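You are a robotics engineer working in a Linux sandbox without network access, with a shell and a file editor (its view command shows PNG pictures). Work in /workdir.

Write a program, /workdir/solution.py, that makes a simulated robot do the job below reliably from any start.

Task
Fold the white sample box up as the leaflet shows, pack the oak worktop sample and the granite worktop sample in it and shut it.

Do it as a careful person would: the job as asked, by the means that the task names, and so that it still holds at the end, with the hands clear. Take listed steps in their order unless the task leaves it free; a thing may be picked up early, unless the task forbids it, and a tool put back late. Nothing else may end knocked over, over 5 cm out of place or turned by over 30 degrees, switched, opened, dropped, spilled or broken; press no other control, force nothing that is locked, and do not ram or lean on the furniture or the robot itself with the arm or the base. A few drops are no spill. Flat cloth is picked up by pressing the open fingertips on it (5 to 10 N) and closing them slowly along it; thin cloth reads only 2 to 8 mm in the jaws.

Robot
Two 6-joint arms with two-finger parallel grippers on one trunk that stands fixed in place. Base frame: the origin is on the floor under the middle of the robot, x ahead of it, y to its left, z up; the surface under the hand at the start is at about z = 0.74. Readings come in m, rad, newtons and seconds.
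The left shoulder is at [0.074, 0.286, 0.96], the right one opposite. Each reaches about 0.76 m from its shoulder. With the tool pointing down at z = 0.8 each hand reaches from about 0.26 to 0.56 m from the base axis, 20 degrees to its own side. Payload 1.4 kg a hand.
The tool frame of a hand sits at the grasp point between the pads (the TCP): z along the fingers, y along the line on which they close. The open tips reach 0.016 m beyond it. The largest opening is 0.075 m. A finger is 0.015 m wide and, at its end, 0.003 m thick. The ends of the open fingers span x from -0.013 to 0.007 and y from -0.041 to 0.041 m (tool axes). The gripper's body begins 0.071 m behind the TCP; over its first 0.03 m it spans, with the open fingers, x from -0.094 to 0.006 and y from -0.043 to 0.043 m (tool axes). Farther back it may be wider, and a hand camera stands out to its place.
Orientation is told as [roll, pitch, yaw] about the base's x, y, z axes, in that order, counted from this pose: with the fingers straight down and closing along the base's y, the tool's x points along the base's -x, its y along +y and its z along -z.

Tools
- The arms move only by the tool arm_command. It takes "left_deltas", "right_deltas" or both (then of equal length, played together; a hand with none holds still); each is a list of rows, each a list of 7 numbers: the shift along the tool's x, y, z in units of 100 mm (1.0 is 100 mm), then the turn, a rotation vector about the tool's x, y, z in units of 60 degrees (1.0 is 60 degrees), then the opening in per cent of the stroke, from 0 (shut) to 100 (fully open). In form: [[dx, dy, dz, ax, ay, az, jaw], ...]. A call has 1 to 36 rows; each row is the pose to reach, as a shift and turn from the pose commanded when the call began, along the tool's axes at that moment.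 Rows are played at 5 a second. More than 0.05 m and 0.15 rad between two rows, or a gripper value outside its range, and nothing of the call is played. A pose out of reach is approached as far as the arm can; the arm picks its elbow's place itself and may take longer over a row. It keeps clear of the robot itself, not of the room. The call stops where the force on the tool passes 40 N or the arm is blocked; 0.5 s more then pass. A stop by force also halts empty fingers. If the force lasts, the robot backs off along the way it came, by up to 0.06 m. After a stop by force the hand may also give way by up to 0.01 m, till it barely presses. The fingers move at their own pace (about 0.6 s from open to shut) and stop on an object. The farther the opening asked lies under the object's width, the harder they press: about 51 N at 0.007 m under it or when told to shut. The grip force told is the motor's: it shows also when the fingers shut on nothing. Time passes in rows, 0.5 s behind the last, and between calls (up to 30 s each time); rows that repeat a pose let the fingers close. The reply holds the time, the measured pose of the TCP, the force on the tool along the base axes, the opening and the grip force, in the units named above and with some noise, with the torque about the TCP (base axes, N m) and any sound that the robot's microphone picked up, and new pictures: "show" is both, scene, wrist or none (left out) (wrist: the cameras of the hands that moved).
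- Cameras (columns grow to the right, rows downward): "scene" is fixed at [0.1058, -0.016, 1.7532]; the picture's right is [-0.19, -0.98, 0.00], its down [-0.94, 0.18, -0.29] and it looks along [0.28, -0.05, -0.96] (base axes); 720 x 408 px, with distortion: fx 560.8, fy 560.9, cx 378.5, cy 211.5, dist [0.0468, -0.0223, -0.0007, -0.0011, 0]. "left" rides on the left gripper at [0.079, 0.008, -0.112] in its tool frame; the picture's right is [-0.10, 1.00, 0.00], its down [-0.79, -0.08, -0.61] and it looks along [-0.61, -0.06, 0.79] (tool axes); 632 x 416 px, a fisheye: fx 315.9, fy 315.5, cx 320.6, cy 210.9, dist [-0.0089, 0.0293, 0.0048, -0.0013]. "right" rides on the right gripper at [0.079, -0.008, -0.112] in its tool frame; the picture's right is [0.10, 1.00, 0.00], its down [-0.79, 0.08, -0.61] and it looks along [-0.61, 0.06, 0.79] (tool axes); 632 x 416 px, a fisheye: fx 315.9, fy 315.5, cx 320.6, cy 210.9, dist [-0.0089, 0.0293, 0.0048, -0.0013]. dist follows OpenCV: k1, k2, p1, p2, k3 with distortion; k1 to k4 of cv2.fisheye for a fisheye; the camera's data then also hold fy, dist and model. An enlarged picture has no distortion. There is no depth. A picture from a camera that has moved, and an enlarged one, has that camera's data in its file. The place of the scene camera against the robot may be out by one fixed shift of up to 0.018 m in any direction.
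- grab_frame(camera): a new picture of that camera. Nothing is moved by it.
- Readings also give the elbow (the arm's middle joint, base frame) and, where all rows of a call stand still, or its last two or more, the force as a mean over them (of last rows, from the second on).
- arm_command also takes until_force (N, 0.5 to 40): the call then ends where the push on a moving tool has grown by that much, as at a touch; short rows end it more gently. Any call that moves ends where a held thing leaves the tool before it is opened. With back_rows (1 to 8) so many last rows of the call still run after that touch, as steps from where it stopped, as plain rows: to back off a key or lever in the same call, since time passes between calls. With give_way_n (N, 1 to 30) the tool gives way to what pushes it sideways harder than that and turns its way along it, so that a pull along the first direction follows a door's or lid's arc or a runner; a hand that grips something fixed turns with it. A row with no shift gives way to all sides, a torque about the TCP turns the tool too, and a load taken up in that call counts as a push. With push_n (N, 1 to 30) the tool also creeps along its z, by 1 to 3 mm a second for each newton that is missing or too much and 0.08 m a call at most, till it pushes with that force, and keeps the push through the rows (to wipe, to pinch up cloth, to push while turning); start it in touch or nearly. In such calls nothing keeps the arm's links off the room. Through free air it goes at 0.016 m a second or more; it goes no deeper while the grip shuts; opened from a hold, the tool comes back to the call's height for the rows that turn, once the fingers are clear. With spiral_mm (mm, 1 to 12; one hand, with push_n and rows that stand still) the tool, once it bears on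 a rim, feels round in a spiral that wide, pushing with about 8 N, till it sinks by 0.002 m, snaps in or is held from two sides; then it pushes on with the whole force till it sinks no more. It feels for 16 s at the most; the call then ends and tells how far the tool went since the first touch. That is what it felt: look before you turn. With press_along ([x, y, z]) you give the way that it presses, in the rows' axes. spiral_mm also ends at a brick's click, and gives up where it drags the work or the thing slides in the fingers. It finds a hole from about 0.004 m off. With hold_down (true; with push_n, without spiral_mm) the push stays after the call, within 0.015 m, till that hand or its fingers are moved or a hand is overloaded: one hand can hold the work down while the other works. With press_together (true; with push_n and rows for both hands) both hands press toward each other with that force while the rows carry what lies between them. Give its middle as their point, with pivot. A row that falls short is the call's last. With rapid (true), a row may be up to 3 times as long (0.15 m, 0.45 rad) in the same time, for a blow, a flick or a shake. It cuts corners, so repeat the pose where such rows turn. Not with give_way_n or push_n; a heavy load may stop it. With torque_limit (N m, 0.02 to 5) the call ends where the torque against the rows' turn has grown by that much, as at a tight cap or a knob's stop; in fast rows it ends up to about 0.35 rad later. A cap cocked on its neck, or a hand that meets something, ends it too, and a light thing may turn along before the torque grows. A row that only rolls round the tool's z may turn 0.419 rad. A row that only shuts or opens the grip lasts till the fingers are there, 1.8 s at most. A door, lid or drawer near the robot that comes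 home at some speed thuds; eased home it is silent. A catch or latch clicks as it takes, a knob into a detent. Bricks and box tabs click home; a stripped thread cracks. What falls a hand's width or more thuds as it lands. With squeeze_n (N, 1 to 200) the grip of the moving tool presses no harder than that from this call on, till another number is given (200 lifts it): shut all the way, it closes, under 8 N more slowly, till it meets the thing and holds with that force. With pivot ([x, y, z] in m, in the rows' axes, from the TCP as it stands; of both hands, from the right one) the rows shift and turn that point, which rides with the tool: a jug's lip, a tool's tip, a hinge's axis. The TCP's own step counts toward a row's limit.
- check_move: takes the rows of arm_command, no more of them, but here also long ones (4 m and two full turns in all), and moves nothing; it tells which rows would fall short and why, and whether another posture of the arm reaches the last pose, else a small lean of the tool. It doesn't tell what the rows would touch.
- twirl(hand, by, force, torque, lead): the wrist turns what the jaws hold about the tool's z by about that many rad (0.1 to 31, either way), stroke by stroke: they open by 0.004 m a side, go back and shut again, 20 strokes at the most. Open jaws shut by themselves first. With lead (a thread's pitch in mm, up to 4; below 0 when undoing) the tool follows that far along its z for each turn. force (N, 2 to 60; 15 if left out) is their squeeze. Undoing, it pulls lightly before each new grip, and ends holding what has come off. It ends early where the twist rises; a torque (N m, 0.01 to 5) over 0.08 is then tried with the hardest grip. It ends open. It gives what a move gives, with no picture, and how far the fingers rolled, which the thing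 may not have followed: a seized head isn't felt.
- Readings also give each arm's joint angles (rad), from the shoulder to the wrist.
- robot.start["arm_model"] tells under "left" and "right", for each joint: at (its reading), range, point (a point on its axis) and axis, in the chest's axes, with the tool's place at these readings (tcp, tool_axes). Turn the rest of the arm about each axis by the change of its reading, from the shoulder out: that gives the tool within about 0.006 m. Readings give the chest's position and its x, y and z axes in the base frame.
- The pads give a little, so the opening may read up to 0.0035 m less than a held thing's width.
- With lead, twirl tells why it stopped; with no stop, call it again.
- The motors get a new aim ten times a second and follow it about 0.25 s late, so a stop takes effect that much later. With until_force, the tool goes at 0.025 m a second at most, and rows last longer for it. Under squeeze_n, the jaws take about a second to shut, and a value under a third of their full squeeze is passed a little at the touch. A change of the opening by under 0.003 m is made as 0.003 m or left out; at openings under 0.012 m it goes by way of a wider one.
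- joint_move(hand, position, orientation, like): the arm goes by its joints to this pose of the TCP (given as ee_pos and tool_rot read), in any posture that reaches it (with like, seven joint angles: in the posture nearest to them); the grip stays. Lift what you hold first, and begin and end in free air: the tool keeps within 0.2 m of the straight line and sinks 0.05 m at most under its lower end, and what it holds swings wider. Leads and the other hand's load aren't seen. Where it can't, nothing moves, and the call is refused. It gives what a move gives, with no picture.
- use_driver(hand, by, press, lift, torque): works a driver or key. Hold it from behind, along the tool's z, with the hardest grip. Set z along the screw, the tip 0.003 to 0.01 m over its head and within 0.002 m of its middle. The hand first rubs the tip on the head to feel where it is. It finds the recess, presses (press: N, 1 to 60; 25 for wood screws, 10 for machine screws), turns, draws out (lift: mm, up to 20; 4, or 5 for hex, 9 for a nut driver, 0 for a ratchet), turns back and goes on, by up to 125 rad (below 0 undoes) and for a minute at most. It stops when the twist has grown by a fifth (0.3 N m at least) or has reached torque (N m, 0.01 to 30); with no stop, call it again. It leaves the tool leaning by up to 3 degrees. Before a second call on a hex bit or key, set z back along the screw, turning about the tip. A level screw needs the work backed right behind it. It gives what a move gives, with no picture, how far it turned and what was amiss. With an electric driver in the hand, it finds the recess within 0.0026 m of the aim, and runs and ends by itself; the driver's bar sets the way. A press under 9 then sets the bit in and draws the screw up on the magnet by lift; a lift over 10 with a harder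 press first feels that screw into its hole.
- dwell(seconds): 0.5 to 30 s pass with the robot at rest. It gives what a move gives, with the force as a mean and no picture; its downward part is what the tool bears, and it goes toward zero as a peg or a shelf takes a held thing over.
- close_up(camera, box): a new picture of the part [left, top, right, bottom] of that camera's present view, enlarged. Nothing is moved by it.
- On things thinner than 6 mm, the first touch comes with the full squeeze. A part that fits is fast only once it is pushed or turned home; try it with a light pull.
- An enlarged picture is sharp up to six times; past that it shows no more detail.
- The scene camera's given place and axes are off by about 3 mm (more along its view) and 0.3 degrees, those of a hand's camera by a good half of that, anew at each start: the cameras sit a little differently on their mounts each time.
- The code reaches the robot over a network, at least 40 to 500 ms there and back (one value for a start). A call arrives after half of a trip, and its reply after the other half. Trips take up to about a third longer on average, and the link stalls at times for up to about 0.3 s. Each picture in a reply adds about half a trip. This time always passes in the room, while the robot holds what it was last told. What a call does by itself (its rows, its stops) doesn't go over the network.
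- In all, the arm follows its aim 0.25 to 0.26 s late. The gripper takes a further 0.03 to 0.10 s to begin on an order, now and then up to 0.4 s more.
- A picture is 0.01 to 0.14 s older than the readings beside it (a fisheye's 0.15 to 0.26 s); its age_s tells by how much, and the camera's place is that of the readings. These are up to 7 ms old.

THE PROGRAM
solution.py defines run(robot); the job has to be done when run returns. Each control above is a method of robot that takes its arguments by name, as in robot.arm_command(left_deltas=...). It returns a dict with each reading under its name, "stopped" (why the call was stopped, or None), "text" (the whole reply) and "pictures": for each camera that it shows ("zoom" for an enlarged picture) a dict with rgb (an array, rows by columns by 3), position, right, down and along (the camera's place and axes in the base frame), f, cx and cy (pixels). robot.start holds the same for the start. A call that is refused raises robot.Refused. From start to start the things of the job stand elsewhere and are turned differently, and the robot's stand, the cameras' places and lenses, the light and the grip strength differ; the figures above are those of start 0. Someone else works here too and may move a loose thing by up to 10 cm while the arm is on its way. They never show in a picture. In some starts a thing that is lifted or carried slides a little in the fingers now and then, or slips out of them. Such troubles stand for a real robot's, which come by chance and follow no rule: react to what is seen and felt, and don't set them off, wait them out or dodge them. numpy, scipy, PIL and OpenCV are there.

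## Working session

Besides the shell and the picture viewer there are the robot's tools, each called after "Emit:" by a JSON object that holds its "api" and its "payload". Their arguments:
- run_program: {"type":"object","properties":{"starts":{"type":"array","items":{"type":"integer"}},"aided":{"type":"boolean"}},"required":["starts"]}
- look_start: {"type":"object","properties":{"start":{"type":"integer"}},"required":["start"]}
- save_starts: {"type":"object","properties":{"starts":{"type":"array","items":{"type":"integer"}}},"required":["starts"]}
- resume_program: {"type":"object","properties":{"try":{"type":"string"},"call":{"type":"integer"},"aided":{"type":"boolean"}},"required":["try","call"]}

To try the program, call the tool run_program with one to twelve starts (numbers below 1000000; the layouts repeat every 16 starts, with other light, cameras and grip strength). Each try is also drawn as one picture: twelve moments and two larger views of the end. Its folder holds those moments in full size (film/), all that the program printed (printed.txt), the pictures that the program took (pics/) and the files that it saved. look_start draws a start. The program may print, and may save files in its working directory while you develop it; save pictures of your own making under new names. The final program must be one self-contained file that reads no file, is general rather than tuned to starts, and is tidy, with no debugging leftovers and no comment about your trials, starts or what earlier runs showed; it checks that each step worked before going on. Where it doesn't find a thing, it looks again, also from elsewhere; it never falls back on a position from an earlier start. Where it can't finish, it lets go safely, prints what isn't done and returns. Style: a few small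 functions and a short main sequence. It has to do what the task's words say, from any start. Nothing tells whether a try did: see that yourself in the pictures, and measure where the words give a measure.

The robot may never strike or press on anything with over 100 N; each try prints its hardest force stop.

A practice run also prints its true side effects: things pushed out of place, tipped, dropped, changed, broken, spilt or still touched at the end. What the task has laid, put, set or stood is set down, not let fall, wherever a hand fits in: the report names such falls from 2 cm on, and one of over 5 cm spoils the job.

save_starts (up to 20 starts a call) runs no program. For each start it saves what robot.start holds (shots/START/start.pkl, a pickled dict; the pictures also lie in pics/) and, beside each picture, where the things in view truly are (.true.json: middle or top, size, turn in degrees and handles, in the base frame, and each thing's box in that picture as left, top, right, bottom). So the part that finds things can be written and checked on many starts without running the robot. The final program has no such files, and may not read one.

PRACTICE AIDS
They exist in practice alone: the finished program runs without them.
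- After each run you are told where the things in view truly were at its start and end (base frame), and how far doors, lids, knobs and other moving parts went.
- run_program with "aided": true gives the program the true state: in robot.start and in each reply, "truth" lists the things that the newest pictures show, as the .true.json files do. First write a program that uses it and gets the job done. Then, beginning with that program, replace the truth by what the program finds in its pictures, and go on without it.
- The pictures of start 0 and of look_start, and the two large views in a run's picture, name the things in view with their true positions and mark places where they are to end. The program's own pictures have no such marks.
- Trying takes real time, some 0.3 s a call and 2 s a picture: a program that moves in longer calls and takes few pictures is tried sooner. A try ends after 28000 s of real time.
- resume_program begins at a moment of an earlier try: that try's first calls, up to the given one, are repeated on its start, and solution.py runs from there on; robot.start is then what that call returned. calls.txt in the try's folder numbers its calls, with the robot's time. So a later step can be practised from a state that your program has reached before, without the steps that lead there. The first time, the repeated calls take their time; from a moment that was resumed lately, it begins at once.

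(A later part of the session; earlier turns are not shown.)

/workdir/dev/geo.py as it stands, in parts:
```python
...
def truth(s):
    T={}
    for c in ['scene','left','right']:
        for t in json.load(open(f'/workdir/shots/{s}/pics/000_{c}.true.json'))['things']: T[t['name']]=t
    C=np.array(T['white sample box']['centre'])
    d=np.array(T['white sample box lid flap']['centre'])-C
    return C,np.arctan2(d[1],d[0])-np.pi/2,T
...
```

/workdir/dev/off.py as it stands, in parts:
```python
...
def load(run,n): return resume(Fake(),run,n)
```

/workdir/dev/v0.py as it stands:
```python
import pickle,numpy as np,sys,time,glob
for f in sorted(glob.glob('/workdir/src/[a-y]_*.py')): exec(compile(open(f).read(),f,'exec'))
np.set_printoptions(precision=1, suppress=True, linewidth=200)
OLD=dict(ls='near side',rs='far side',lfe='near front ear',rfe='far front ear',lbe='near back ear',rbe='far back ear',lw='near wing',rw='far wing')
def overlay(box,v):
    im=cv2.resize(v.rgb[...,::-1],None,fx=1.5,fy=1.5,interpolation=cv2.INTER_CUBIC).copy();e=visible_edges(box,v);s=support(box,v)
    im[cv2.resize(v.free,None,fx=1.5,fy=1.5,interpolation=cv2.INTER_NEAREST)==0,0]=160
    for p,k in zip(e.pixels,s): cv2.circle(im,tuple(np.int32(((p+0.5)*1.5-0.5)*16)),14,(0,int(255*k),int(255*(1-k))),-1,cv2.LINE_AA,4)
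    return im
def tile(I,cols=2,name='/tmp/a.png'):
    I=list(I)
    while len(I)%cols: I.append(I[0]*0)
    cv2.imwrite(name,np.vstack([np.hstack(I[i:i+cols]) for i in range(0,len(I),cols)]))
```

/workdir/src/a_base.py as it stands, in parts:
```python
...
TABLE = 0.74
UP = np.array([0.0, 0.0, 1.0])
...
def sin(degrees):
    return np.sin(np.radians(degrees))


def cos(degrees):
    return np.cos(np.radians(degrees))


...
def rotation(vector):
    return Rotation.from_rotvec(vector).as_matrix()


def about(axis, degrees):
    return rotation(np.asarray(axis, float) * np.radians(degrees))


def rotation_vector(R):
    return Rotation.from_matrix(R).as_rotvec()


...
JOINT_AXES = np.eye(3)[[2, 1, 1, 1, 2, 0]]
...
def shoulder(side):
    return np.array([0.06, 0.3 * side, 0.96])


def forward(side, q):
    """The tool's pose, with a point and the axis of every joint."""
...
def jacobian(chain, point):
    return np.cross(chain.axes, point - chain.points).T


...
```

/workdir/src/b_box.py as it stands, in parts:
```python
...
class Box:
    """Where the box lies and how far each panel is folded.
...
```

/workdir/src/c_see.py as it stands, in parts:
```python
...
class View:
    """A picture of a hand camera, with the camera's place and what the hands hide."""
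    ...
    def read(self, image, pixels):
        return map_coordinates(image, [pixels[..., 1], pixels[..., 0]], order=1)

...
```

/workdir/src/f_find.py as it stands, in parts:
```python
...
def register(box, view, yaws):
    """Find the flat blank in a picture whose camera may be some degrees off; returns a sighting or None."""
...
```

Emit:
{"api": "run_program", "payload": {"starts": [8,1,12,4], "aided": true}}

```text
start 8: the program ran to its end; ended at 114 s after 50 calls; force stops 0; side effects: none; picture: runs/087_start8/film.png
truly, at the start (base frame, m): white sample box middle [0.435, -0.031, 0.741], turned 4.0 degrees; oak worktop sample middle [0.518, 0.355, 0.75], turned 154.0 degrees; white sample box inside top [0.435, -0.03, 0.743], turned 4.0 degrees; granite worktop sample middle [0.533, -0.407, 0.75], turned 36.0 degrees; white sample box left lid wing middle [0.321, 0.162, 0.741], turned to 0.0 degrees (shut 90.0, open 0.0); white sample box left front ear middle [0.331, -0.141, 0.741], turned to -0.0 degrees (shut 90.0, open 0.0); white sample box lid middle [0.421, 0.165, 0.741], turned to 0.0 degrees (shut 90.0, open 0.0); white sample box lid flap middle [0.415, 0.257, 0.741], turned to 0.0 degrees (shut 90.0, open 0.0); white sample box inner wall middle [0.446, -0.188, 0.741], turned to 0.0 degrees (shut 90.0, open 0.0); white sample box wall top middle [0.444, -0.16, 0.741], turned to -0.0 degrees (shut 90.0, open 0.0); white sample box left back ear middle [0.317, 0.061, 0.741], turned to 0.0 degrees (shut 90.0, open 0.0); white sample box back wall middle [0.428, 0.07, 0.741], turned to -0.0 degrees (shut 90.0, open 0.0); white sample box front wall middle [0.442, -0.132, 0.741], turned to -0.0 degrees (shut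 90.0, open 0.0); white sample box left side middle [0.324, -0.039, 0.741], turned to 0.0 degrees (shut 90.0, open 0.0); white sample box right lid wing middle [0.521, 0.176, 0.741], turned to 0.0 degrees (shut 90.0, open 0.0); white sample box right back ear middle [0.539, 0.077, 0.741], turned to 0.0 degrees (shut 90.0, open 0.0)
truly, at the end (base frame, m): white sample box middle [0.435, -0.031, 0.741], turned 4.0 degrees; oak worktop sample middle [0.518, 0.355, 0.75], turned 154.0 degrees; white sample box inside top [0.435, -0.03, 0.743], turned 4.0 degrees; granite worktop sample middle [0.533, -0.407, 0.75], turned 36.0 degrees; short pine block middle [0.55, 0.73, 0.91], turned -5.0 degrees; white sample box lid flap middle [0.415, 0.257, 0.741], turned to 0.0 degrees (shut 90.0, open 0.0); white sample box left lid wing middle [0.321, 0.162, 0.741], turned to 0.0 degrees (shut 90.0, open 0.0); white sample box inner wall middle [0.446, -0.188, 0.741], turned to 0.0 degrees (shut 90.0, open 0.0); white sample box lid middle [0.421, 0.165, 0.741], turned to 0.0 degrees (shut 90.0, open 0.0); white sample box left front ear middle [0.331, -0.141, 0.741], turned to -0.0 degrees (shut 90.0, open 0.0); white sample box wall top middle [0.444, -0.16, 0.741], turned to -0.0 degrees (shut 90.0, open 0.0); white sample box right lid wing middle [0.521, 0.176, 0.741], turned to 0.0 degrees (shut 90.0, open 0.0)
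truly, parts that move: white sample box left lid wing turns from 90 (shut) to 0 (open) degrees: 0 at the start, 0 to 0 on the way, 0 at the end; white sample box left front ear turns from 90 (shut) to 0 (open) degrees: -0 at the start, -0 to -0 on the way, -0 at the end; white sample box lid turns from 90 (shut) to 0 (open) degrees: 0 at the start, 0 to 0 on the way, 0 at the end; white sample box lid flap turns from 90 (shut) to 0 (open) degrees: 0 at the start, 0 to 0 on the way, 0 at the end; white sample box inner wall turns from 90 (shut) to 0 (open) degrees: 0 at the start, 0 to 0 on the way, 0 at the end; white sample box wall top turns from 90 (shut) to 0 (open) degrees: -0 at the start, -0 to -0 on the way, -0 at the end; white sample box left back ear turns from 90 (shut) to 0 (open) degrees: 0 at the start, 0 to 0 on the way, 0 at the end; white sample box back wall turns from 90 (shut) to 0 (open) degrees: -0 at the start, -0 to -0 on the way, -0 at the end
[4] 0.97 341 [25.9 29.5  0.6] [ 1.8 -3.2 -8.5] err [6.3 4.9] -0.3
[6] 0.99 213 [ 3.7  0.2 -0.8] [ 0.3 -0.   0. ] err [9.7 9.5] 0.7
[8] 0.99 142 [ 1.  1. -1.] [0.  0.7 0.2] err [7.  7.1] 0.2
[10] 0.97 182 [-0.8  1.1 -0.3] [ 0.1  0.4 -0.3] err [7.8 8.7] 0.9
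[12] 0.97 227 [1.1 2.1 0.2] [-0.1 -0.   0.1] err [7.8 8.4] 0.9
[14] 0.99 199 [-2.2  0.2  0.1] [ 0.1  0.1 -0.5] err [7.5 9.1] 1.0
[16] 0.99 226 [-0.4  0.2  0.2] [-0.1 -0.1 -0. ] err [7.4 9. ] 0.9
[18] 0.99 114 [ 1.3  0.6 -0.5] [-0.2 -0.4  0.5] err [7.  8.8] 0.9
[21] 0.97 343 [7.8 6.1 0.8] [-0.2 -0.9 -2.2] err [7.4 8. ] 0.9
[23] 1.00 228 [-4.4  2.1  3.7] [-0.4 -0.2 -0.1] err [3.9 3.6] 0.3
[25] 1.00 129 [ 3.9 -4.4 -2.1] [-0.3  0.6 -0.1] err [4. 3.] 0.3
[27] 1.00 177 [-1.5  1.4 -0.1] [-0.3  0.2  0.4] err [3.3 2.6] 0.2
[29] 0.97 246 [ 1.8 -1.6 -0.4] [ 0.1 -0.  -0.2] err [3.2 2.8] 0.2
[31] 0.97 204 [-3.1  1.4 -0.1] [-0.3 -0.1  0.1] err [2.9 2.2] 0.1
[33] 1.00 162 [0.3 0.1 1.1] [-0.2 -0.1 -0. ] err [2.6 1.7] 0.1
[35] 0.92 166 [ 2.9 -1.6  0.3] [-0.  -0.1 -0.5] err [2.3 1.5] 0.0
0.2600000000000002 (np.float64(0.5880000000000005), np.float64(-0.23599999999999915), np.float64(0.20800000000000046))
[-0.9  0.1 -0.  -0.6  3.6  0.1] [-0.1 -1.1  0.3  0.3  0.4 -0.6] [ 0.  -0.1 -0. ]
oak 0.9 (array([2., 9.]), np.float64(-1.0))
oak 0.86 (array([-2., 13.]), np.float64(-1.0))
[ 0.3  0.3 -0.1 -0.2 -2.   2.9] [ 0.1  1.1 -0.2  0.4  1.2 -0.4] [-0.  -0.1  0. ]
granite 0.9 (array([-1., -5.]), np.float64(0.0))
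granite 0.87 (array([-5., -9.]), np.float64(0.0))

start 1: the program ran to its end; ended at 129 s after 51 calls; force stops 0; side effects: none; picture: runs/087_start1/film.png
truly, at the start (base frame, m): white sample box middle [0.524, 0.003, 0.741], turned 29.0 degrees; oak worktop sample middle [0.46, 0.45, 0.75], turned 71.0 degrees; white sample box inside top [0.523, 0.004, 0.743], turned 29.0 degrees; granite worktop sample middle [0.559, -0.318, 0.75], turned 174.0 degrees; white sample box left lid wing middle [0.339, 0.13, 0.741], turned to 0.0 degrees (shut 90.0, open 0.0); white sample box lid flap middle [0.385, 0.256, 0.741], turned to 0.0 degrees (shut 90.0, open 0.0); white sample box lid middle [0.429, 0.176, 0.741], turned to -0.0 degrees (shut 90.0, open 0.0); white sample box left side middle [0.427, -0.051, 0.741], turned to 0.0 degrees (shut 90.0, open 0.0); white sample box left back ear middle [0.378, 0.038, 0.741], turned to 0.0 degrees (shut 90.0, open 0.0); white sample box back wall middle [0.475, 0.092, 0.741], turned to -0.0 degrees (shut 90.0, open 0.0); white sample box left front ear middle [0.476, -0.141, 0.741], turned to -0.0 degrees (shut 90.0, open 0.0); white sample box right lid wing middle [0.516, 0.227, 0.741], turned to 0.0 degrees (shut 90.0, open 0.0); white sample box right back ear middle [0.573, 0.144, 0.741], turned to 0.0 degrees (shut 90.0, open 0.0); white sample box front wall middle [0.573, -0.086, 0.741], turned to -0.0 degrees (shut 90.0, open 0.0); white sample box wall top middle [0.586, -0.11, 0.741], turned to -0.0 degrees (shut 90.0, open 0.0); white sample box inner wall middle [0.599, -0.134, 0.741], turned to -0.0 degrees (shut 90.0, open 0.0)
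truly, at the end (base frame, m): white sample box middle [0.524, 0.003, 0.741], turned 29.0 degrees; oak worktop sample middle [0.46, 0.45, 0.75], turned 71.0 degrees; white sample box inside top [0.523, 0.004, 0.743], turned 29.0 degrees; granite worktop sample middle [0.559, -0.318, 0.75], turned 174.0 degrees; white sample box lid flap middle [0.385, 0.256, 0.741], turned to 0.0 degrees (shut 90.0, open 0.0); white sample box right lid wing middle [0.516, 0.227, 0.741], turned to 0.0 degrees (shut 90.0, open 0.0); white sample box lid middle [0.429, 0.176, 0.741], turned to -0.0 degrees (shut 90.0, open 0.0); short pine block middle [0.65, 0.83, 0.91], turned -5.0 degrees
truly, parts that move: white sample box left lid wing turns from 90 (shut) to 0 (open) degrees: 0 at the start, 0 to 0 on the way, 0 at the end; white sample box lid flap turns from 90 (shut) to 0 (open) degrees: 0 at the start, 0 to 0 on the way, 0 at the end; white sample box lid turns from 90 (shut) to 0 (open) degrees: -0 at the start, -0 to -0 on the way, -0 at the end; white sample box left side turns from 90 (shut) to 0 (open) degrees: 0 at the start, 0 to 0 on the way, 0 at the end; white sample box left back ear turns from 90 (shut) to 0 (open) degrees: 0 at the start, 0 to 0 on the way, 0 at the end; white sample box back wall turns from 90 (shut) to 0 (open) degrees: -0 at the start, -0 to -0 on the way, -0 at the end; white sample box left front ear turns from 90 (shut) to 0 (open) degrees: -0 at the start, -0 to -0 on the way, -0 at the end; white sample box right lid wing turns from 90 (shut) to 0 (open) degrees: 0 at the start, 0 to 0 on the way, 0 at the end
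[4] 0.98 274 [ -6.9 -34.5  -2.1] [2.2 0.1 9. ] err [2.1 9.9] 2.0
[6] 1.00 192 [-1.6 -2.3  0.8] [-0.7  0.2  0.1] err [-1.1  3.9] 0.6
[8] 0.99 183 [ 0.1 -0.3 -2.3] [0.4 0.4 0.2] err [-3.5  2.1] 0.0
[10] 0.99 175 [ 0.2 -0.4 -0.5] [ 0.1 -0.1 -0.1] err [-3.4  2.3] 0.0
[12] 0.96 222 [1.3 0.4 0.1] [-0.2  0.2  0.1] err [-3.7  1.4] -0.0
[14] 0.99 207 [-1.8 -0.4 -0.5] [ 0.1  0.2 -0.4] err [-4.   2.3] 0.1
[16] 0.99 237 [-0.  -0.5  1. ] [-0.2 -0.1  0. ] err [-4.9  2. ] -0.1
[18] 0.99 87 [ 2.5  1.  -0.5] [-0.2 -0.2  0.4] err [-5.2  1.8] -0.1
[21] 0.94 284 [-13.9  39.2  -2.5] [  1.    4.  -12.5] err [-2.1  6.9] 0.6
[23] swing
[24] 0.98 287 [-4.8  3.5  0.8] [-0.7 -0.1 -0. ] err [-3.7  5.1] 0.2
[26] 0.99 79 [ 2.4 -3.5 -3.5] [ 0.2 -0.2  0. ] err [-3.7  4.6] 0.2
[28] 1.00 189 [-2.6 -0.6 -1.3] [-0.2  0.4  0.6] err [-5.1  3.5] -0.0
[30] 0.98 264 [ 1.8 -2.  -0.7] [ 0.2 -0.  -0.1] err [-5.2  3.7] -0.1
[32] 0.98 213 [-3.4  1.  -0.4] [-0.1  0.2  0.5] err [-6.2  2.6] -0.2
[34] 1.00 150 [ 0.9 -1.   2. ] [-0.3 -0.   0. ] err [-6.3  2.4] -0.3
[36] 0.99 258 [ 2.2 -2.2  0.1] [-0.3 -0.3 -0.6] err [-6.7  2.2] -0.3
0.34800000000000025 (np.float64(0.7280000000000006), np.float64(-0.1759999999999991), np.float64(0.3400000000000006))
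[-0.2 -0.  -0.   1.5  0.5  2.5] [-0.1  1.6 -1.4  0.6 -0.  -0.8] [ 0.1 -0.   0. ]
oak 0.66 (array([-8.,  6.]), np.float64(-2.0))
oak 0.88 (array([-12.,  10.]), np.float64(-2.0))
[-0.9  0.5  0.4  1.9  1.7  3.8] [ 0.1 -1.6  0.1  2.2  0.5 -1.4] [-0.1  0.   0. ]
granite 0.86 (array([-15.,  -2.]), np.float64(0.0))
granite 0.81 (array([-19., -10.]), np.float64(0.0))

start 12: the program ran to its end; ended at 116 s after 52 calls; force stops 0; side effects: none; picture: runs/087_start12/film.png
truly, at the start (base frame, m): white sample box middle [0.372, -0.007, 0.741], turned 157.0 degrees; oak worktop sample middle [0.372, 0.215, 0.75], turned -11.0 degrees; white sample box inside top [0.371, -0.009, 0.743], turned 157.0 degrees; granite worktop sample middle [0.293, -0.443, 0.75], turned 84.0 degrees; white sample box lid middle [0.296, -0.19, 0.741], turned to 0.0 degrees (shut 90.0, open 0.0); white sample box right front ear middle [0.309, 0.13, 0.741], turned to -0.0 degrees (shut 90.0, open 0.0); white sample box left lid wing middle [0.388, -0.231, 0.741], turned to 0.0 degrees (shut 90.0, open 0.0); white sample box right side middle [0.269, 0.035, 0.741], turned to 0.0 degrees (shut 90.0, open 0.0); white sample box lid flap middle [0.261, -0.274, 0.741], turned to 0.0 degrees (shut 90.0, open 0.0); white sample box front wall middle [0.411, 0.086, 0.741], turned to -0.0 degrees (shut 90.0, open 0.0); white sample box wall top middle [0.422, 0.112, 0.741], turned to -0.0 degrees (shut 90.0, open 0.0); white sample box back wall middle [0.333, -0.101, 0.741], turned to -0.0 degrees (shut 90.0, open 0.0); white sample box inner wall middle [0.432, 0.137, 0.741], turned to 0.0 degrees (shut 90.0, open 0.0); white sample box left back ear middle [0.436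, -0.143, 0.741], turned to 0.0 degrees (shut 90.0, open 0.0); white sample box right lid wing middle [0.202, -0.154, 0.741], turned to 0.0 degrees (shut 90.0, open 0.0); white sample box right back ear middle [0.231, -0.058, 0.741], turned to 0.0 degrees (shut 90.0, open 0.0)
truly, at the end (base frame, m): white sample box middle [0.372, -0.007, 0.741], turned 157.0 degrees; oak worktop sample middle [0.372, 0.215, 0.75], turned -11.0 degrees; white sample box inside top [0.371, -0.009, 0.743], turned 157.0 degrees; granite worktop sample middle [0.293, -0.443, 0.75], turned 84.0 degrees; short pine block middle [0.5, 0.68, 0.91], turned -5.0 degrees; white sample box lid flap middle [0.261, -0.274, 0.741], turned to 0.0 degrees (shut 90.0, open 0.0); white sample box left lid wing middle [0.388, -0.231, 0.741], turned to 0.0 degrees (shut 90.0, open 0.0); digital caliper middle [0.475, 0.85, 0.887], turned -90.0 degrees; white sample box lid middle [0.296, -0.19, 0.741], turned to 0.0 degrees (shut 90.0, open 0.0)
truly, parts that move: white sample box lid turns from 90 (shut) to 0 (open) degrees: 0 at the start, 0 to 0 on the way, 0 at the end; white sample box right front ear turns from 90 (shut) to 0 (open) degrees: -0 at the start, -0 to -0 on the way, -0 at the end; white sample box left lid wing turns from 90 (shut) to 0 (open) degrees: 0 at the start, 0 to 0 on the way, 0 at the end; white sample box right side turns from 90 (shut) to 0 (open) degrees: 0 at the start, 0 to 0 on the way, 0 at the end; white sample box lid flap turns from 90 (shut) to 0 (open) degrees: 0 at the start, 0 to 0 on the way, 0 at the end; white sample box front wall turns from 90 (shut) to 0 (open) degrees: -0 at the start, -0 to -0 on the way, -0 at the end; white sample box wall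 top turns from 90 (shut) to 0 (open) degrees: -0 at the start, -0 to -0 on the way, -0 at the end; white sample box back wall turns from 90 (shut) to 0 (open) degrees: -0 at the start, -0 to -0 on the way, -0 at the end
[6] 1.00 212 [-8.9  5.3 -4.9] [3.1 4.4 5.8] err [-13.1 -17. ] -2.8
[8] 0.94 233 [-0.9  4.5  1.3] [ 1.  -0.3  0.1] err [-14.7  -7.8] -0.8
[10] 0.99 91 [ 1.4  3.5 -1.2] [-0.1  0.7 -0. ] err [-18.9  -6.7] -0.8
[12] 0.97 184 [-2.2  3.3 -2.5] [ 0.2  1.1 -0.2] err [-20.7  -4.6] 0.8
[14] 0.94 236 [ 0.2 -0.1 -0.5] [-0.2 -0.1  0. ] err [-20.4  -5.1] 0.9
[16] 1.00 185 [-3.3  0.4 -0.2] [ 0.  -0.2 -0.2] err [-20.5  -4.1] 1.0
[18] 1.00 163 [ 1.3 -0.8  0.3] [ 0.  -0.1 -0.1] err [-20.7  -4.8] 1.0
[20] 0.95 182 [ 3.5  0.1 -0.7] [-0.2 -0.1  0.3] err [-20.7  -5.5] 1.0
[23] 0.99 239 [-7.9 -9.1 -0.8] [-3.6 -1.1  1.3] err [-14.4   0.7] 2.1
[25] 1.00 190 [ 1.2  4.7 -2.7] [-0.2 -0.3  0.3] err [-12.6   2.8] 2.4
[27] 0.88 188 [-1.4  1.  -1.8] [ 0.2 -0.   0.1] err [-12.3   3.9] 2.5
[29] 0.99 171 [-3.9 -0.  -0.6] [-0.3  0.6  0.4] err [-14.5   2.8] 2.1
[31] 0.98 197 [ 1.1 -0.3 -1.1] [ 0.2 -0.  -0. ] err [-14.5   3.5] 2.1
[33] 1.00 199 [-1.4  0.5  0.4] [0.  0.  0.2] err [-14.7   3.4] 2.1
[35] 0.94 235 [-0.  -0.2 -0.7] [-0.3 -0.2  0.1] err [-14.5   4.2] 2.1
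[37] 0.98 108 [ 2.4 -0.9 -0.3] [ 0.1 -0.3 -0.3] err [-14.6   4.5] 2.1
0.19200000000000012 (np.float64(0.5400000000000005), np.float64(-0.35199999999999926), np.float64(0.21200000000000047))
[ 1.2 -0.5  1.   5.4 -0.4 -4.2] [ 0.3  2.4 -1.5  2.2 -1.  -2.6] [ 0.  -0.1 -0. ]
oak 0.31 (array([-64., 285.]), np.float64(74.0))
oak 0.35 (array([-80., 265.]), np.float64(68.0))
[ 2.4 -0.   0.   1.6 -3.  -1.5] [-0.3 -2.4 -0.6 -2.3 -1.1 -1. ] [-0.  -0.1  0. ]
granite 0.67 (array([-1., -1.]), np.float64(3.0))
granite 0.86 (array([-5., -1.]), np.float64(0.0))

start 4: the program ran to its end; ended at 104 s after 46 calls; force stops 0; side effects: none; picture: runs/087_start4/film.png
truly, at the start (base frame, m): white sample box middle [0.323, -0.006, 0.741], turned 24.0 degrees; oak worktop sample middle [0.346, 0.401, 0.75], turned -22.0 degrees; white sample box inside top [0.323, -0.004, 0.743], turned 24.0 degrees; granite worktop sample middle [0.312, -0.41, 0.75], turned 91.0 degrees; short pine block middle [0.45, 0.78, 0.91], turned -5.0 degrees; white sample box lid flap middle [0.205, 0.257, 0.741], turned to 0.0 degrees (shut 90.0, open 0.0); white sample box right lid wing middle [0.333, 0.218, 0.741], turned to 0.0 degrees (shut 90.0, open 0.0); white sample box lid middle [0.242, 0.174, 0.741], turned to -0.0 degrees (shut 90.0, open 0.0); white sample box inner wall middle [0.388, -0.149, 0.741], turned to -0.0 degrees (shut 90.0, open 0.0); white sample box left front ear middle [0.264, -0.145, 0.741], turned to -0.0 degrees (shut 90.0, open 0.0); white sample box right back ear middle [0.383, 0.132, 0.741], turned to 0.0 degrees (shut 90.0, open 0.0); caliper slider middle [0.422, 0.944, 0.888], slid to 0.06 (shut 0.0, open 0.105); white sample box wall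 top middle [0.376, -0.124, 0.741], turned to -0.0 degrees (shut 90.0, open 0.0)
truly, at the end (base frame, m): white sample box middle [0.323, -0.006, 0.741], turned 24.0 degrees; oak worktop sample middle [0.346, 0.401, 0.75], turned -22.0 degrees; white sample box inside top [0.323, -0.004, 0.743], turned 24.0 degrees; granite worktop sample middle [0.312, -0.41, 0.75], turned 91.0 degrees; short pine block middle [0.45, 0.78, 0.91], turned -5.0 degrees; white sample box right lid wing middle [0.333, 0.218, 0.741], turned to 0.0 degrees (shut 90.0, open 0.0); white sample box lid flap middle [0.205, 0.257, 0.741], turned to 0.0 degrees (shut 90.0, open 0.0); white sample box inner wall middle [0.388, -0.149, 0.741], turned to -0.0 degrees (shut 90.0, open 0.0); white sample box lid middle [0.242, 0.174, 0.741], turned to -0.0 degrees (shut 90.0, open 0.0)
truly, parts that move: white sample box lid flap turns from 90 (shut) to 0 (open) degrees: 0 at the start, 0 to 0 on the way, 0 at the end; white sample box right lid wing turns from 90 (shut) to 0 (open) degrees: 0 at the start, 0 to 0 on the way, 0 at the end; white sample box lid turns from 90 (shut) to 0 (open) degrees: -0 at the start, -0 to -0 on the way, -0 at the end; white sample box inner wall turns from 90 (shut) to 0 (open) degrees: -0 at the start, -0 to -0 on the way, -0 at the end; white sample box left front ear turns from 90 (shut) to 0 (open) degrees: -0 at the start, -0 to -0 on the way, -0 at the end; white sample box right back ear turns from 90 (shut) to 0 (open) degrees: 0 at the start, 0 to 0 on the way, 0 at the end; caliper slider slides from 0 (shut) to 105 (open) mm: 60 at the start, 60 to 60 on the way, 60 at the end; white sample box wall top turns from 90 (shut) to 0 (open) degrees: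 -0 at the start, -0 to -0 on the way, -0 at the end
[4] 1.00 204 [-1.7  3.5  0.2] [ 1.   0.5 -0.4] err [-0.1 -4. ] 1.4
[6] 0.99 181 [-0.6 -0.4  0.3] [-0.3  0.1  0.3] err [-2.8 -3.7] 0.5
[8] 0.88 167 [-0.4 -1.9 -1.6] [ 0.4  0.3 -0. ] err [-4.3 -5.7] -0.4
[10] 0.97 185 [-1.5  1.5 -0.9] [ 0.3 -0.  -0.4] err [-3.9 -4.3] 0.0
[12] 1.00 171 [-0.9  0.8 -0.6] [ 0.2  0.1 -0.1] err [-4.4 -4.1] -0.2
[14] 0.93 169 [-0.7 -0.6  1.1] [ 0.1 -0.2 -0.1] err [-5.3 -3.3] -0.2
[16] 0.92 131 [ 1.3 -0.1  0.5] [-0.  -0.8  0.4] err [-5.6 -3.5] -0.2
[19] 0.98 222 [-12.9  -3.7  -1.8] [ -2.3   2.7 -10.4] err [-5.5 -2.7] -0.1
[21] 0.87 231 [-3.3  0.5  1.2] [-1.  -0.  -0.4] err [-7.5 -4.5] -0.5
[23] 0.97 135 [-1.3 -2.2 -2.9] [-0.2  0.1  0.2] err [-6.8 -3.5] -0.4
[25] 0.90 184 [-3.9 -0.4 -1.3] [-0.3  0.3  0.5] err [-8.6 -4.3] -0.7
[27] 1.00 166 [-0.5 -0.3 -0.3] [-0.1 -0.1  0. ] err [-8.3 -4.3] -0.6
[29] 0.99 155 [2.4 1.8 1.9] [ 0.2 -0.7  0.3] err [-8.3 -4.6] -0.6
[31] 0.85 229 [ 2.9 -1.  -0. ] [ 0.1 -0.2 -0.3] err [-8.5 -4.5] -0.7
0.14800000000000008 (np.float64(0.5360000000000005), np.float64(-0.21199999999999913), np.float64(0.2680000000000005))
[-0.5 -0.1  0.   1.1 -0.3  1.7] [-0.1  0.6 -1.2  0.4  0.4 -2. ] [-0.1 -0.   0. ]
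oak 0.89 (array([-2.,  3.]), np.float64(-2.0))
oak 0.66 (array([-6.,  7.]), np.float64(1.0))
[-1.1  0.6 -0.6  3.9 -0.6  0.9] [ 0.1 -0.6 -1.2 -0.1  3.  -3.3] [-0.  -0.1 -0. ]
granite 0.87 (array([-20., -10.]), np.float64(-1.0))
granite 0.88 (array([-20., -10.]), np.float64(-1.0))
```

```bash
cd /workdir/dev; cat >> v0.py <<'E'
def load_view(d):
    fx,fy,cx,cy,k=d['lens'];rgb=cv2.imdecode(d['jpg'],1);v=View(dict(f=fx,fy=fy,cx=cx,cy=cy,dist=k,rgb=rgb),*d['mounted'],d['pivot'])
    v.free=np.unpackbits(d['free'])[:rgb.shape[0]*rgb.shape[1]].reshape(rgb.shape[:2]);v.joints,v.mount=d['joints'],d['mount'];return v
def views_of(run): return pickle.load(open(f'/workdir/runs/{run}/views.pkl','rb'))
E
cat > c1.py <<'E'
exec(open('v0.py').read())
from geo import truth
out={}
for s in(8,1,12,4):
    C,yaw,T=truth(s);tb=Box(*C[:2],np.degrees(yaw));L=[]
    for d in views_of(f'087_start{s}'):
        v=load_view(d);k=register(tb,v,tb.place[2]+np.arange(-12,13,4))
        if k: L.append(dict(h=d['hand'],q=v.joints,mount=v.mount,eye=v.eye,axes=v.axes,pivot=v.pivot,seen=k.box.place,W=k.weight,n=d['n']))
    out[s]=(tb.place,L);print(s,len(L))
pickle.dump(out,open('cal2.pkl','wb'))
E
python3 c1.py; cat > c2.py <<'E'
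exec(open('v0.py').read())
out=pickle.load(open('cal2.pkl','rb'))
MASS=[(1,1,0.5,0.9),(2,2,0.5,0.8),(3,3,0.5,0.4),(4,4,0.5,0.4)]
def grav(side,q):
    c=forward(side,q);P=np.vstack([c.points,c.p]);t=np.zeros(6)
    for j,pt,m in((1,(P[1]+P[2])/2,1.2),(2,(P[2]+P[3])/2,0.9),(3,(P[3]+P[4])/2,0.45),(4,(P[4]+P[5])/2,0.4),(5,P[5]+0.05*c.R[:,2]-0.0*c.R[:,0],0.7),(5,c.p+c.R@[0.079,0,-0.112],0.1)):
        t[:j+1]+=(np.array([0,0,-9.81*m])@jacobian(c,pt))[:j+1]
    return t
def fit(s,terms,free=False,show=False):
    tb,L=out[s];sp=dict(off=[.035]*6,shift=[.002]*3,cp=[.002]*3,cr=[.003]*3,sag=[1e-9,.005,.005,.03,.03,.1],back=[.01]*6,sign=[1e-9]+[.01]*5,link=[.003]*15,tilt=[.01]*3,gain=[.01]*6,ecc=[.01]*12)
    sp.update({k:v for k,v in terms.items() if v is not None});keys=['off','shift','cp','cr']+[k for k in terms if k not in('off','shift','cp','cr')]
    S=np.concatenate([sp[k] for k in keys]);ix=np.cumsum([0]+[len(sp[k]) for k in keys]);n=len(S)
    for h in('left','right'):
        prev=None
        for d in L:
            if d['h']==h: d['g']=grav(1 if h=='left' else -1,d['q']);d['dir']=np.zeros(6) if prev is None else np.sign(d['q']-prev);prev=d['q']
    def res(x,raw=False):
        b=Box(*(tb+x[-3:]*([.02,.02,3] if free else [.0004,.0004,.15])));r=[]
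        for d in L:
            side=1 if d['h']=='left' else -1;y=x[(side<0)*n:][:n]*S;K={k:y[ix[i]:ix[i+1]] for i,k in enumerate(keys)};z=np.zeros(6);q=d['q']
            dq=K['off']+K.get('sag',z)*d['g']+K.get('back',z)*d['dir']+K.get('sign',z)*np.tanh(d['g']/0.05)+K.get('gain',z)*q
            if 'ecc' in K: dq=dq+K['ecc'][:6]*np.sin(q)+K['ecc'][6:]*np.cos(q)
            c=forward(side,q+dq);p,R=c.p+K['shift'],c.R
            if 'link' in K:
                Q=np.eye(3)
                for i in range(5): Q=Q@rotation(JOINT_AXES[i]*q[i]);p=p+Q@K['link'][3*i:3*i+3]
            if 'tilt' in K: Q=rotation(K['tilt']);p=Q@(p-shoulder(side))+shoulder(side);R=Q@R
            eye=p+R@(d['mount'][0]+K['cp']);axes=R@rotation(K['cr'])@d['mount'][1]
            back=about(UP,d['seen'][2]-b.place[2]);turn=rotation_vector(back@axes@d['axes'].T);sh=back@(eye-b.centre)+np.r_[d['seen'][:2],TABLE]-d['eye']
            e=np.r_[sh+np.cross(turn,d['pivot']-d['eye']),turn];r.append(e if raw else d['W']@e)
        return np.array(r) if raw else np.r_[np.concatenate(r),x]
    r=least_squares(res,np.zeros(2*n+3),max_nfev=6);e=res(r.x,True)
    if show:
        for a in(0,1): print('  ',{k:(r.x[a*n:][:n]*S)[ix[i]:ix[i+1]].__mul__(1e3).round(1).tolist() for i,k in enumerate(keys)})
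    return f"{r.cost:5.0f} {e[:,:3].std(0)*1e3}{np.degrees(e[:,3:].std())*1:.2f}"+(f" {r.x[-3:]*[20,20,3]}" if free else '')
if __name__=='__main__':
  for terms in({},dict(cp=[.01]*3,cr=[.02]*3),dict(sag=None),dict(back=None),dict(sign=None),dict(link=None),dict(tilt=None),dict(gain=None),dict(shift=[.02]*3)):
    print(list(terms),' | '.join(fit(s,terms) for s in out))
E
time python3 c2.py
```

```text
8 21
1 21
12 22
4 20
[]    64 [1.2 1.1 0.9]0.28 |    83 [1.7 1.2 1.4]0.31 |    94 [1.8 1.5 1. ]0.26 |    81 [2.1 1.2 2.1]0.34
['cp', 'cr']    58 [1.2 1.1 0.9]0.27 |    78 [1.7 1.3 1.3]0.31 |    89 [1.8 1.6 1. ]0.26 |    74 [2.1 1.3 2. ]0.35
['sag']    50 [1.  1.2 1.1]0.27 |    70 [1.3 1.3 1.3]0.28 |    87 [1.8 1.4 1.1]0.25 |    69 [1.9 1.  2. ]0.32
['back']    38 [0.8 0.7 1. ]0.24 |    52 [1.4 0.9 1.3]0.30 |    78 [1.6 1.4 1.1]0.26 |    62 [2.4 1.1 1.9]0.31
['sign']    59 [1.1 1.1 0.9]0.26 |    75 [1.6 1.2 1.4]0.30 |    88 [1.8 1.4 1. ]0.25 |    73 [2.  1.2 2.1]0.32
['link']    53 [1.1 1.2 1.2]0.28 |    73 [1.5 1.2 1.2]0.31 |    83 [1.4 1.7 1.1]0.25 |    71 [2.2 1.4 1.9]0.35
['tilt']    37 [1.  1.1 1.2]0.20 |    50 [1.5 1.5 1. ]0.21 |    83 [1.9 1.5 1.3]0.25 |    52 [2.  1.3 1.8]0.25
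['gain']    50 [1.1 1.2 1. ]0.26 |    68 [1.3 1.3 1.3]0.28 |    87 [1.7 1.4 1. ]0.24 |    70 [2.  1.1 2. ]0.33
['shift']    62 [1.3 1.  0.9]0.28 |    71 [1.9 1.1 1.4]0.31 |    46 [2.3 1.5 0.8]0.25 |    53 [2.1 1.  2.2]0.35
real	0m31.988s
user	0m42.096s
sys	0m0.041s
```

```bash
cd /workdir/dev; cat > c3.py <<'E'
from c2 import *
for terms in(dict(tilt=None,shift=[.01]*3),dict(tilt=None,shift=[.01]*3,back=None),dict(tilt=None,shift=[.01]*3,back=None,sag=None)):
    print(list(terms),' | '.join(fit(s,terms,show=len(terms)==4) for s in out))
    print('  free',' | '.join(fit(s,terms,True) for s in out))
E
time python3 c3.py
```

```text
['tilt', 'shift']    36 [1.  1.1 1.2]0.19 |    39 [1.8 1.3 1.1]0.21 |    39 [2.4 1.4 1.2]0.23 |    33 [2. 1. 2.]0.25
  free    36 [1.  1.1 1.2]0.19 [1.9 2.  0. ] |    38 [1.8 1.3 1.1]0.21 [-5.9  3.2 -0.1] |    37 [2.4 1.4 1.2]0.23 [-12.1  -1.    0.8] |    32 [2. 1. 2.]0.25 [-8.5 -3.  -0.5]
['tilt', 'shift', 'back']    21 [0.7 0.8 1.1]0.17 |    25 [1.6 1.  1. ]0.21 |    30 [2.3 1.2 1.2]0.23 |    23 [2.3 0.9 1.8]0.23
  free    21 [0.7 0.8 1.1]0.17 [2.9 1.8 0.1] |    24 [1.6 1.  1. ]0.21 [-5.1  3.2 -0.1] |    28 [2.3 1.2 1.2]0.23 [-11.4  -1.2   0.7] |    22 [2.3 0.9 1.8]0.23 [-8.  -2.4 -0.5]
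   {'off': [-12.9, 5.6, 4.4, -9.6, 54.5, 1.6], 'shift': [-2.9, -2.3, 0.0], 'cp': [0.1, 0.5, 0.4], 'cr': [-0.8, -1.7, -0.1], 'tilt': [-3.0, -15.0, -1.0], 'back': [-2.2, -0.6, -0.7, -1.3, 0.4, -2.0], 'sag': [0.0, 0.9, -1.5, 6.7, 12.0, 4.8]}
   {'off': [5.0, 10.1, -2.2, -1.1, -25.5, 55.2], 'shift': [-2.5, -1.3, -0.8], 'cp': [0.3, 1.0, 0.5], 'cr': [0.6, -1.6, 0.1], 'tilt': [1.8, -14.7, 0.4], 'back': [-2.7, -0.5, -0.3, -0.9, 0.0, -1.7], 'sag': [-0.0, 0.6, -0.9, 5.4, 12.7, -0.3]}
   {'off': [-1.0, 7.8, -7.5, 31.7, 0.7, 41.5], 'shift': [4.7, 0.0, -3.0], 'cp': [0.2, -0.1, -0.1], 'cr': [-0.5, -0.9, 0.3], 'tilt': [-1.2, -16.6, -0.1], 'back': [-2.3, -1.8, -1.3, -0.5, -0.7, -0.6], 'sag': [-0.0, 0.8, -0.5, 6.5, 9.0, -0.9]}
   {'off': [-9.8, 4.3, -6.7, 36.4, 41.3, 74.0], 'shift': [7.9, -7.4, -0.5], 'cp': [1.8, 0.6, -0.1], 'cr': [0.8, 1.5, 0.3], 'tilt': [-6.4, -10.9, -0.8], 'back': [-2.6, 0.3, 0.9, 1.2, 0.7, -2.4], 'sag': [-0.0, 0.9, 0.7, 7.5, 14.2, -4.4]}
   {'off': [-6.2, 3.5, 2.0, 100.8, -9.2, -74.1], 'shift': [21.4, 9.4, -3.1], 'cp': [2.3, -1.0, -1.8], 'cr': [-0.5, -0.5, -0.2], 'tilt': [-8.7, -8.0, -0.5], 'back': [-2.1, -0.9, -0.3, -0.3, 0.5, -1.2], 'sag': [0.0, 0.7, -1.2, 7.7, 12.8, 3.2]}
   {'off': [13.3, 3.2, -0.5, 30.6, -46.2, -23.6], 'shift': [4.6, 0.2, -0.7], 'cp': [-2.6, -1.3, 0.6], 'cr': [0.4, -1.5, 0.2], 'tilt': [0.2, -9.7, 1.1], 'back': [-2.3, -0.2, 0.3, 0.3, -0.4, -0.2], 'sag': [-0.0, 0.5, -1.1, 7.1, 12.7, -17.7]}
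   {'off': [-0.6, 4.1, -1.3, 22.5, -9.9, 19.8], 'shift': [4.4, 3.6, -1.3], 'cp': [0.6, 0.9, 0.0], 'cr': [-0.1, -0.7, -0.1], 'tilt': [-0.7, -14.0, -0.0], 'back': [-1.5, 1.4, 1.0, 1.3, 0.4, -1.1], 'sag': [0.0, 0.1, -0.8, 10.2, 11.5, 0.3]}
   {'off': [2.2, 8.6, -19.2, 68.2, -3.4, 25.0], 'shift': [14.3, -1.9, -0.7], 'cp': [-0.4, 2.3, -1.0], 'cr': [-0.2, -0.5, -0.5], 'tilt': [1.7, -11.8, 0.2], 'back': [-2.6, -1.6, -1.2, -1.9, -0.1, -0.6], 'sag': [-0.0, 0.8, 1.8, 6.0, 13.2, 1.9]}
['tilt', 'shift', 'back', 'sag']    16 [0.6 0.8 1. ]0.15 |    18 [1.4 1.1 1. ]0.18 |    25 [2.1 1.2 1.2]0.21 |    16 [2.2 0.8 1.9]0.21
  free    16 [0.6 0.8 1. ]0.15 [2.5 1.9 0. ] |    17 [1.4 1.1 1. ]0.18 [-5.7  2.9 -0.1] |    23 [2.2 1.2 1.2]0.21 [-11.8  -1.    0.8] |    15 [2.3 0.8 1.9]0.21 [-8.6 -2.6 -0.5]
real	0m24.067s
user	0m32.407s
sys	0m0.064s
```

```bash
cd /workdir/runs; cut -c1-150 062_start8/printed.txt | tail -n +25 | head -16; cut -c1-130 063_start8/printed.txt | head -11; cut -c1-150 084_start8/printed.txt | head -16
```

```text
[175] want [  0.  -78.2  24.4] R tip [ -3.1 -75.5  24.3] F [ 0.8 -3.7  4.4] rot [1.4 0.9 0.1] o 15.8
[176]  moved [-2.  -0.9  1. ] 0 top=79.0 inner=86.2 front=90.5 lfe=90.6 rfe=90.4 ls=88.7 rs=88.8
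[177] shut R tip [ -2.7 -76.8  24. ] F [ 2.5 -1.2  4.4] rot [1.  0.6 0.4] o 8.5
[178]  moved [-2.  -0.9  2. ] 0 tilt 1 top=72.3 inner=107.9 front=89.9 lid=1.5 lfe=89.6 rfe=89.6 ls=88.4 back=-2.0 rs=88.4
[179] shut R tip [ -3.  -76.8  23.2] F [-2.9 -3.9 10.5] rot [0.2 0.6 0.5] o 8.5
[180]  moved [-2.  -0.9  2. ] 0 top=72.6 inner=107.6 front=89.9 lfe=89.6 rfe=89.6 ls=88.5 rs=88.5
[181] shut R tip [  6.2 -76.1  21.8] F [-2.6 -2.1  2.3] rot [ 0.6 -1.3 -0.3] o 11.1
[182]  moved [-2.  -0.9  1. ] 0 inner=101.6 top=77.3 front=89.6 rfe=89.6 lfe=89.6 rs=88.6 ls=88.6
[183] shut R tip [  6.6 -71.8  21.8] F [-1.  -2.4  0.2] rot [ 1.5 -1.5  0.3] o 19.0
[184]  moved [-2.  -0.9  2. ] 0 inner=101.1 top=77.9 front=89.6 rfe=89.6 lfe=89.6 rs=88.6 ls=88.6
[186] free moved [-2.  -0.9  1. ] 0 top=78.3 inner=100.6 front=89.5 rfe=89.6 lfe=89.6 rs=88.6 ls=88.6
SOUND ['heard: click, click'] []
[188] touch R tip [  0.8 -70.8  50.6] F [-0.1  0.5  4.6] rot [ 0.5 -0.3 -0.1] o 0.0
[189] 8 R tip [  0.1 -71.6  50.1] F [-0.5  0.   5.5] rot [ 0.1 -0.2  0.3] o 0.0
[190]  moved [0. 0. 1.] 0 top=81.0 inner=98.1
[191] 15 R tip [  0.  -72.1  49.5] F [-0.3  1.4 11.2] rot [-0.1 -0.1 -0.1] o 0.0
[192]  moved [0. 0. 1.] 0 top=81.0 inner=98.1
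[193] 22 R tip [ -0.9 -72.4  48.2] F [-0.3  1.2 16.9] rot [-0.1  0.   0.3] o 0.0
[194]  moved [0. 0. 1.] 0 top=84.9 inner=94.2
[195] 29 R tip [ -3.8 -73.5  45.5] F [-1.4 -0.1 23.5] rot [-0.5  0.7  0.1] o 0.0
[196]  moved [0. 0. 1.] 0 top=89.4 inner=89.8
[198] free moved [0. 0. 2.] 0 top=90.0 inner=89.1
[313] (90, 42) L tip [ -2.   -3.3 136.3] F [-4.4  4.1  0.9] rot [0.3 0.2 0.1] o 0.0
[314]  moved [-1.1 -0.9  1. ] 1 lid=42.7 back=90.5 rbe=90.0 lbe=90.0
[315] fork L tip [-1.4 23.7 86.5] F [-1.5  0.8  1.8] rot [-0.4 -0.7 -0.4] o 69.7
[316]  moved [-2.3 -3.8  1. ] 2 lid=54.5 back=90.5 rbe=90.0 lbe=90.0
[318]  R tip [ -0.3 -53.  104.8] F [ 1.1 -4.8  2.4] rot [ 0.5  0.  -0.2] o 0.0
[319]  moved [0. 0. 1.] 0 flap=98.8 lid=57.8
[320]  R tip [ -0.7 -54.2  80.2] F [-0.3 -5.3  1.3] rot [ 0.4  0.2 -0. ] o 0.0
[321]  moved [0. 0. 1.] 0 flap=106.7 back=85.0 lid=72.0
[322]  R tip [ -2.7 -56.6  64. ] F [ 0.3 -4.4 -0.2] rot [-0.3  0.3 -0. ] o 0.0
[323]  moved [0. 0. 1.] 0 flap=114.9 back=87.7 lid=75.6
[324]  R tip [ -1.3 -59.3  56.5] F [ 0.5 -4.7  0. ] rot [-0.3 -0.  -0.1] o 0.0
[325]  moved [0. 0. 1.] 0 flap=115.3 lid=75.3
[326]  R tip [  1.7 -77.1  59.9] F [-1.7  1.   0.2] rot [-0.3 -0.4  0.1] o 0.0
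[327]  moved [0. 0. 1.] 0 flap=95.0 back=89.0 lid=81.1
[329]  moved [0. 0. 1.] 0 back=89.0 lid=81.2 flap=94.9
[331] let go moved [0. 0. 1.] 0 lid=58.7 flap=64.6 back=78.4
```

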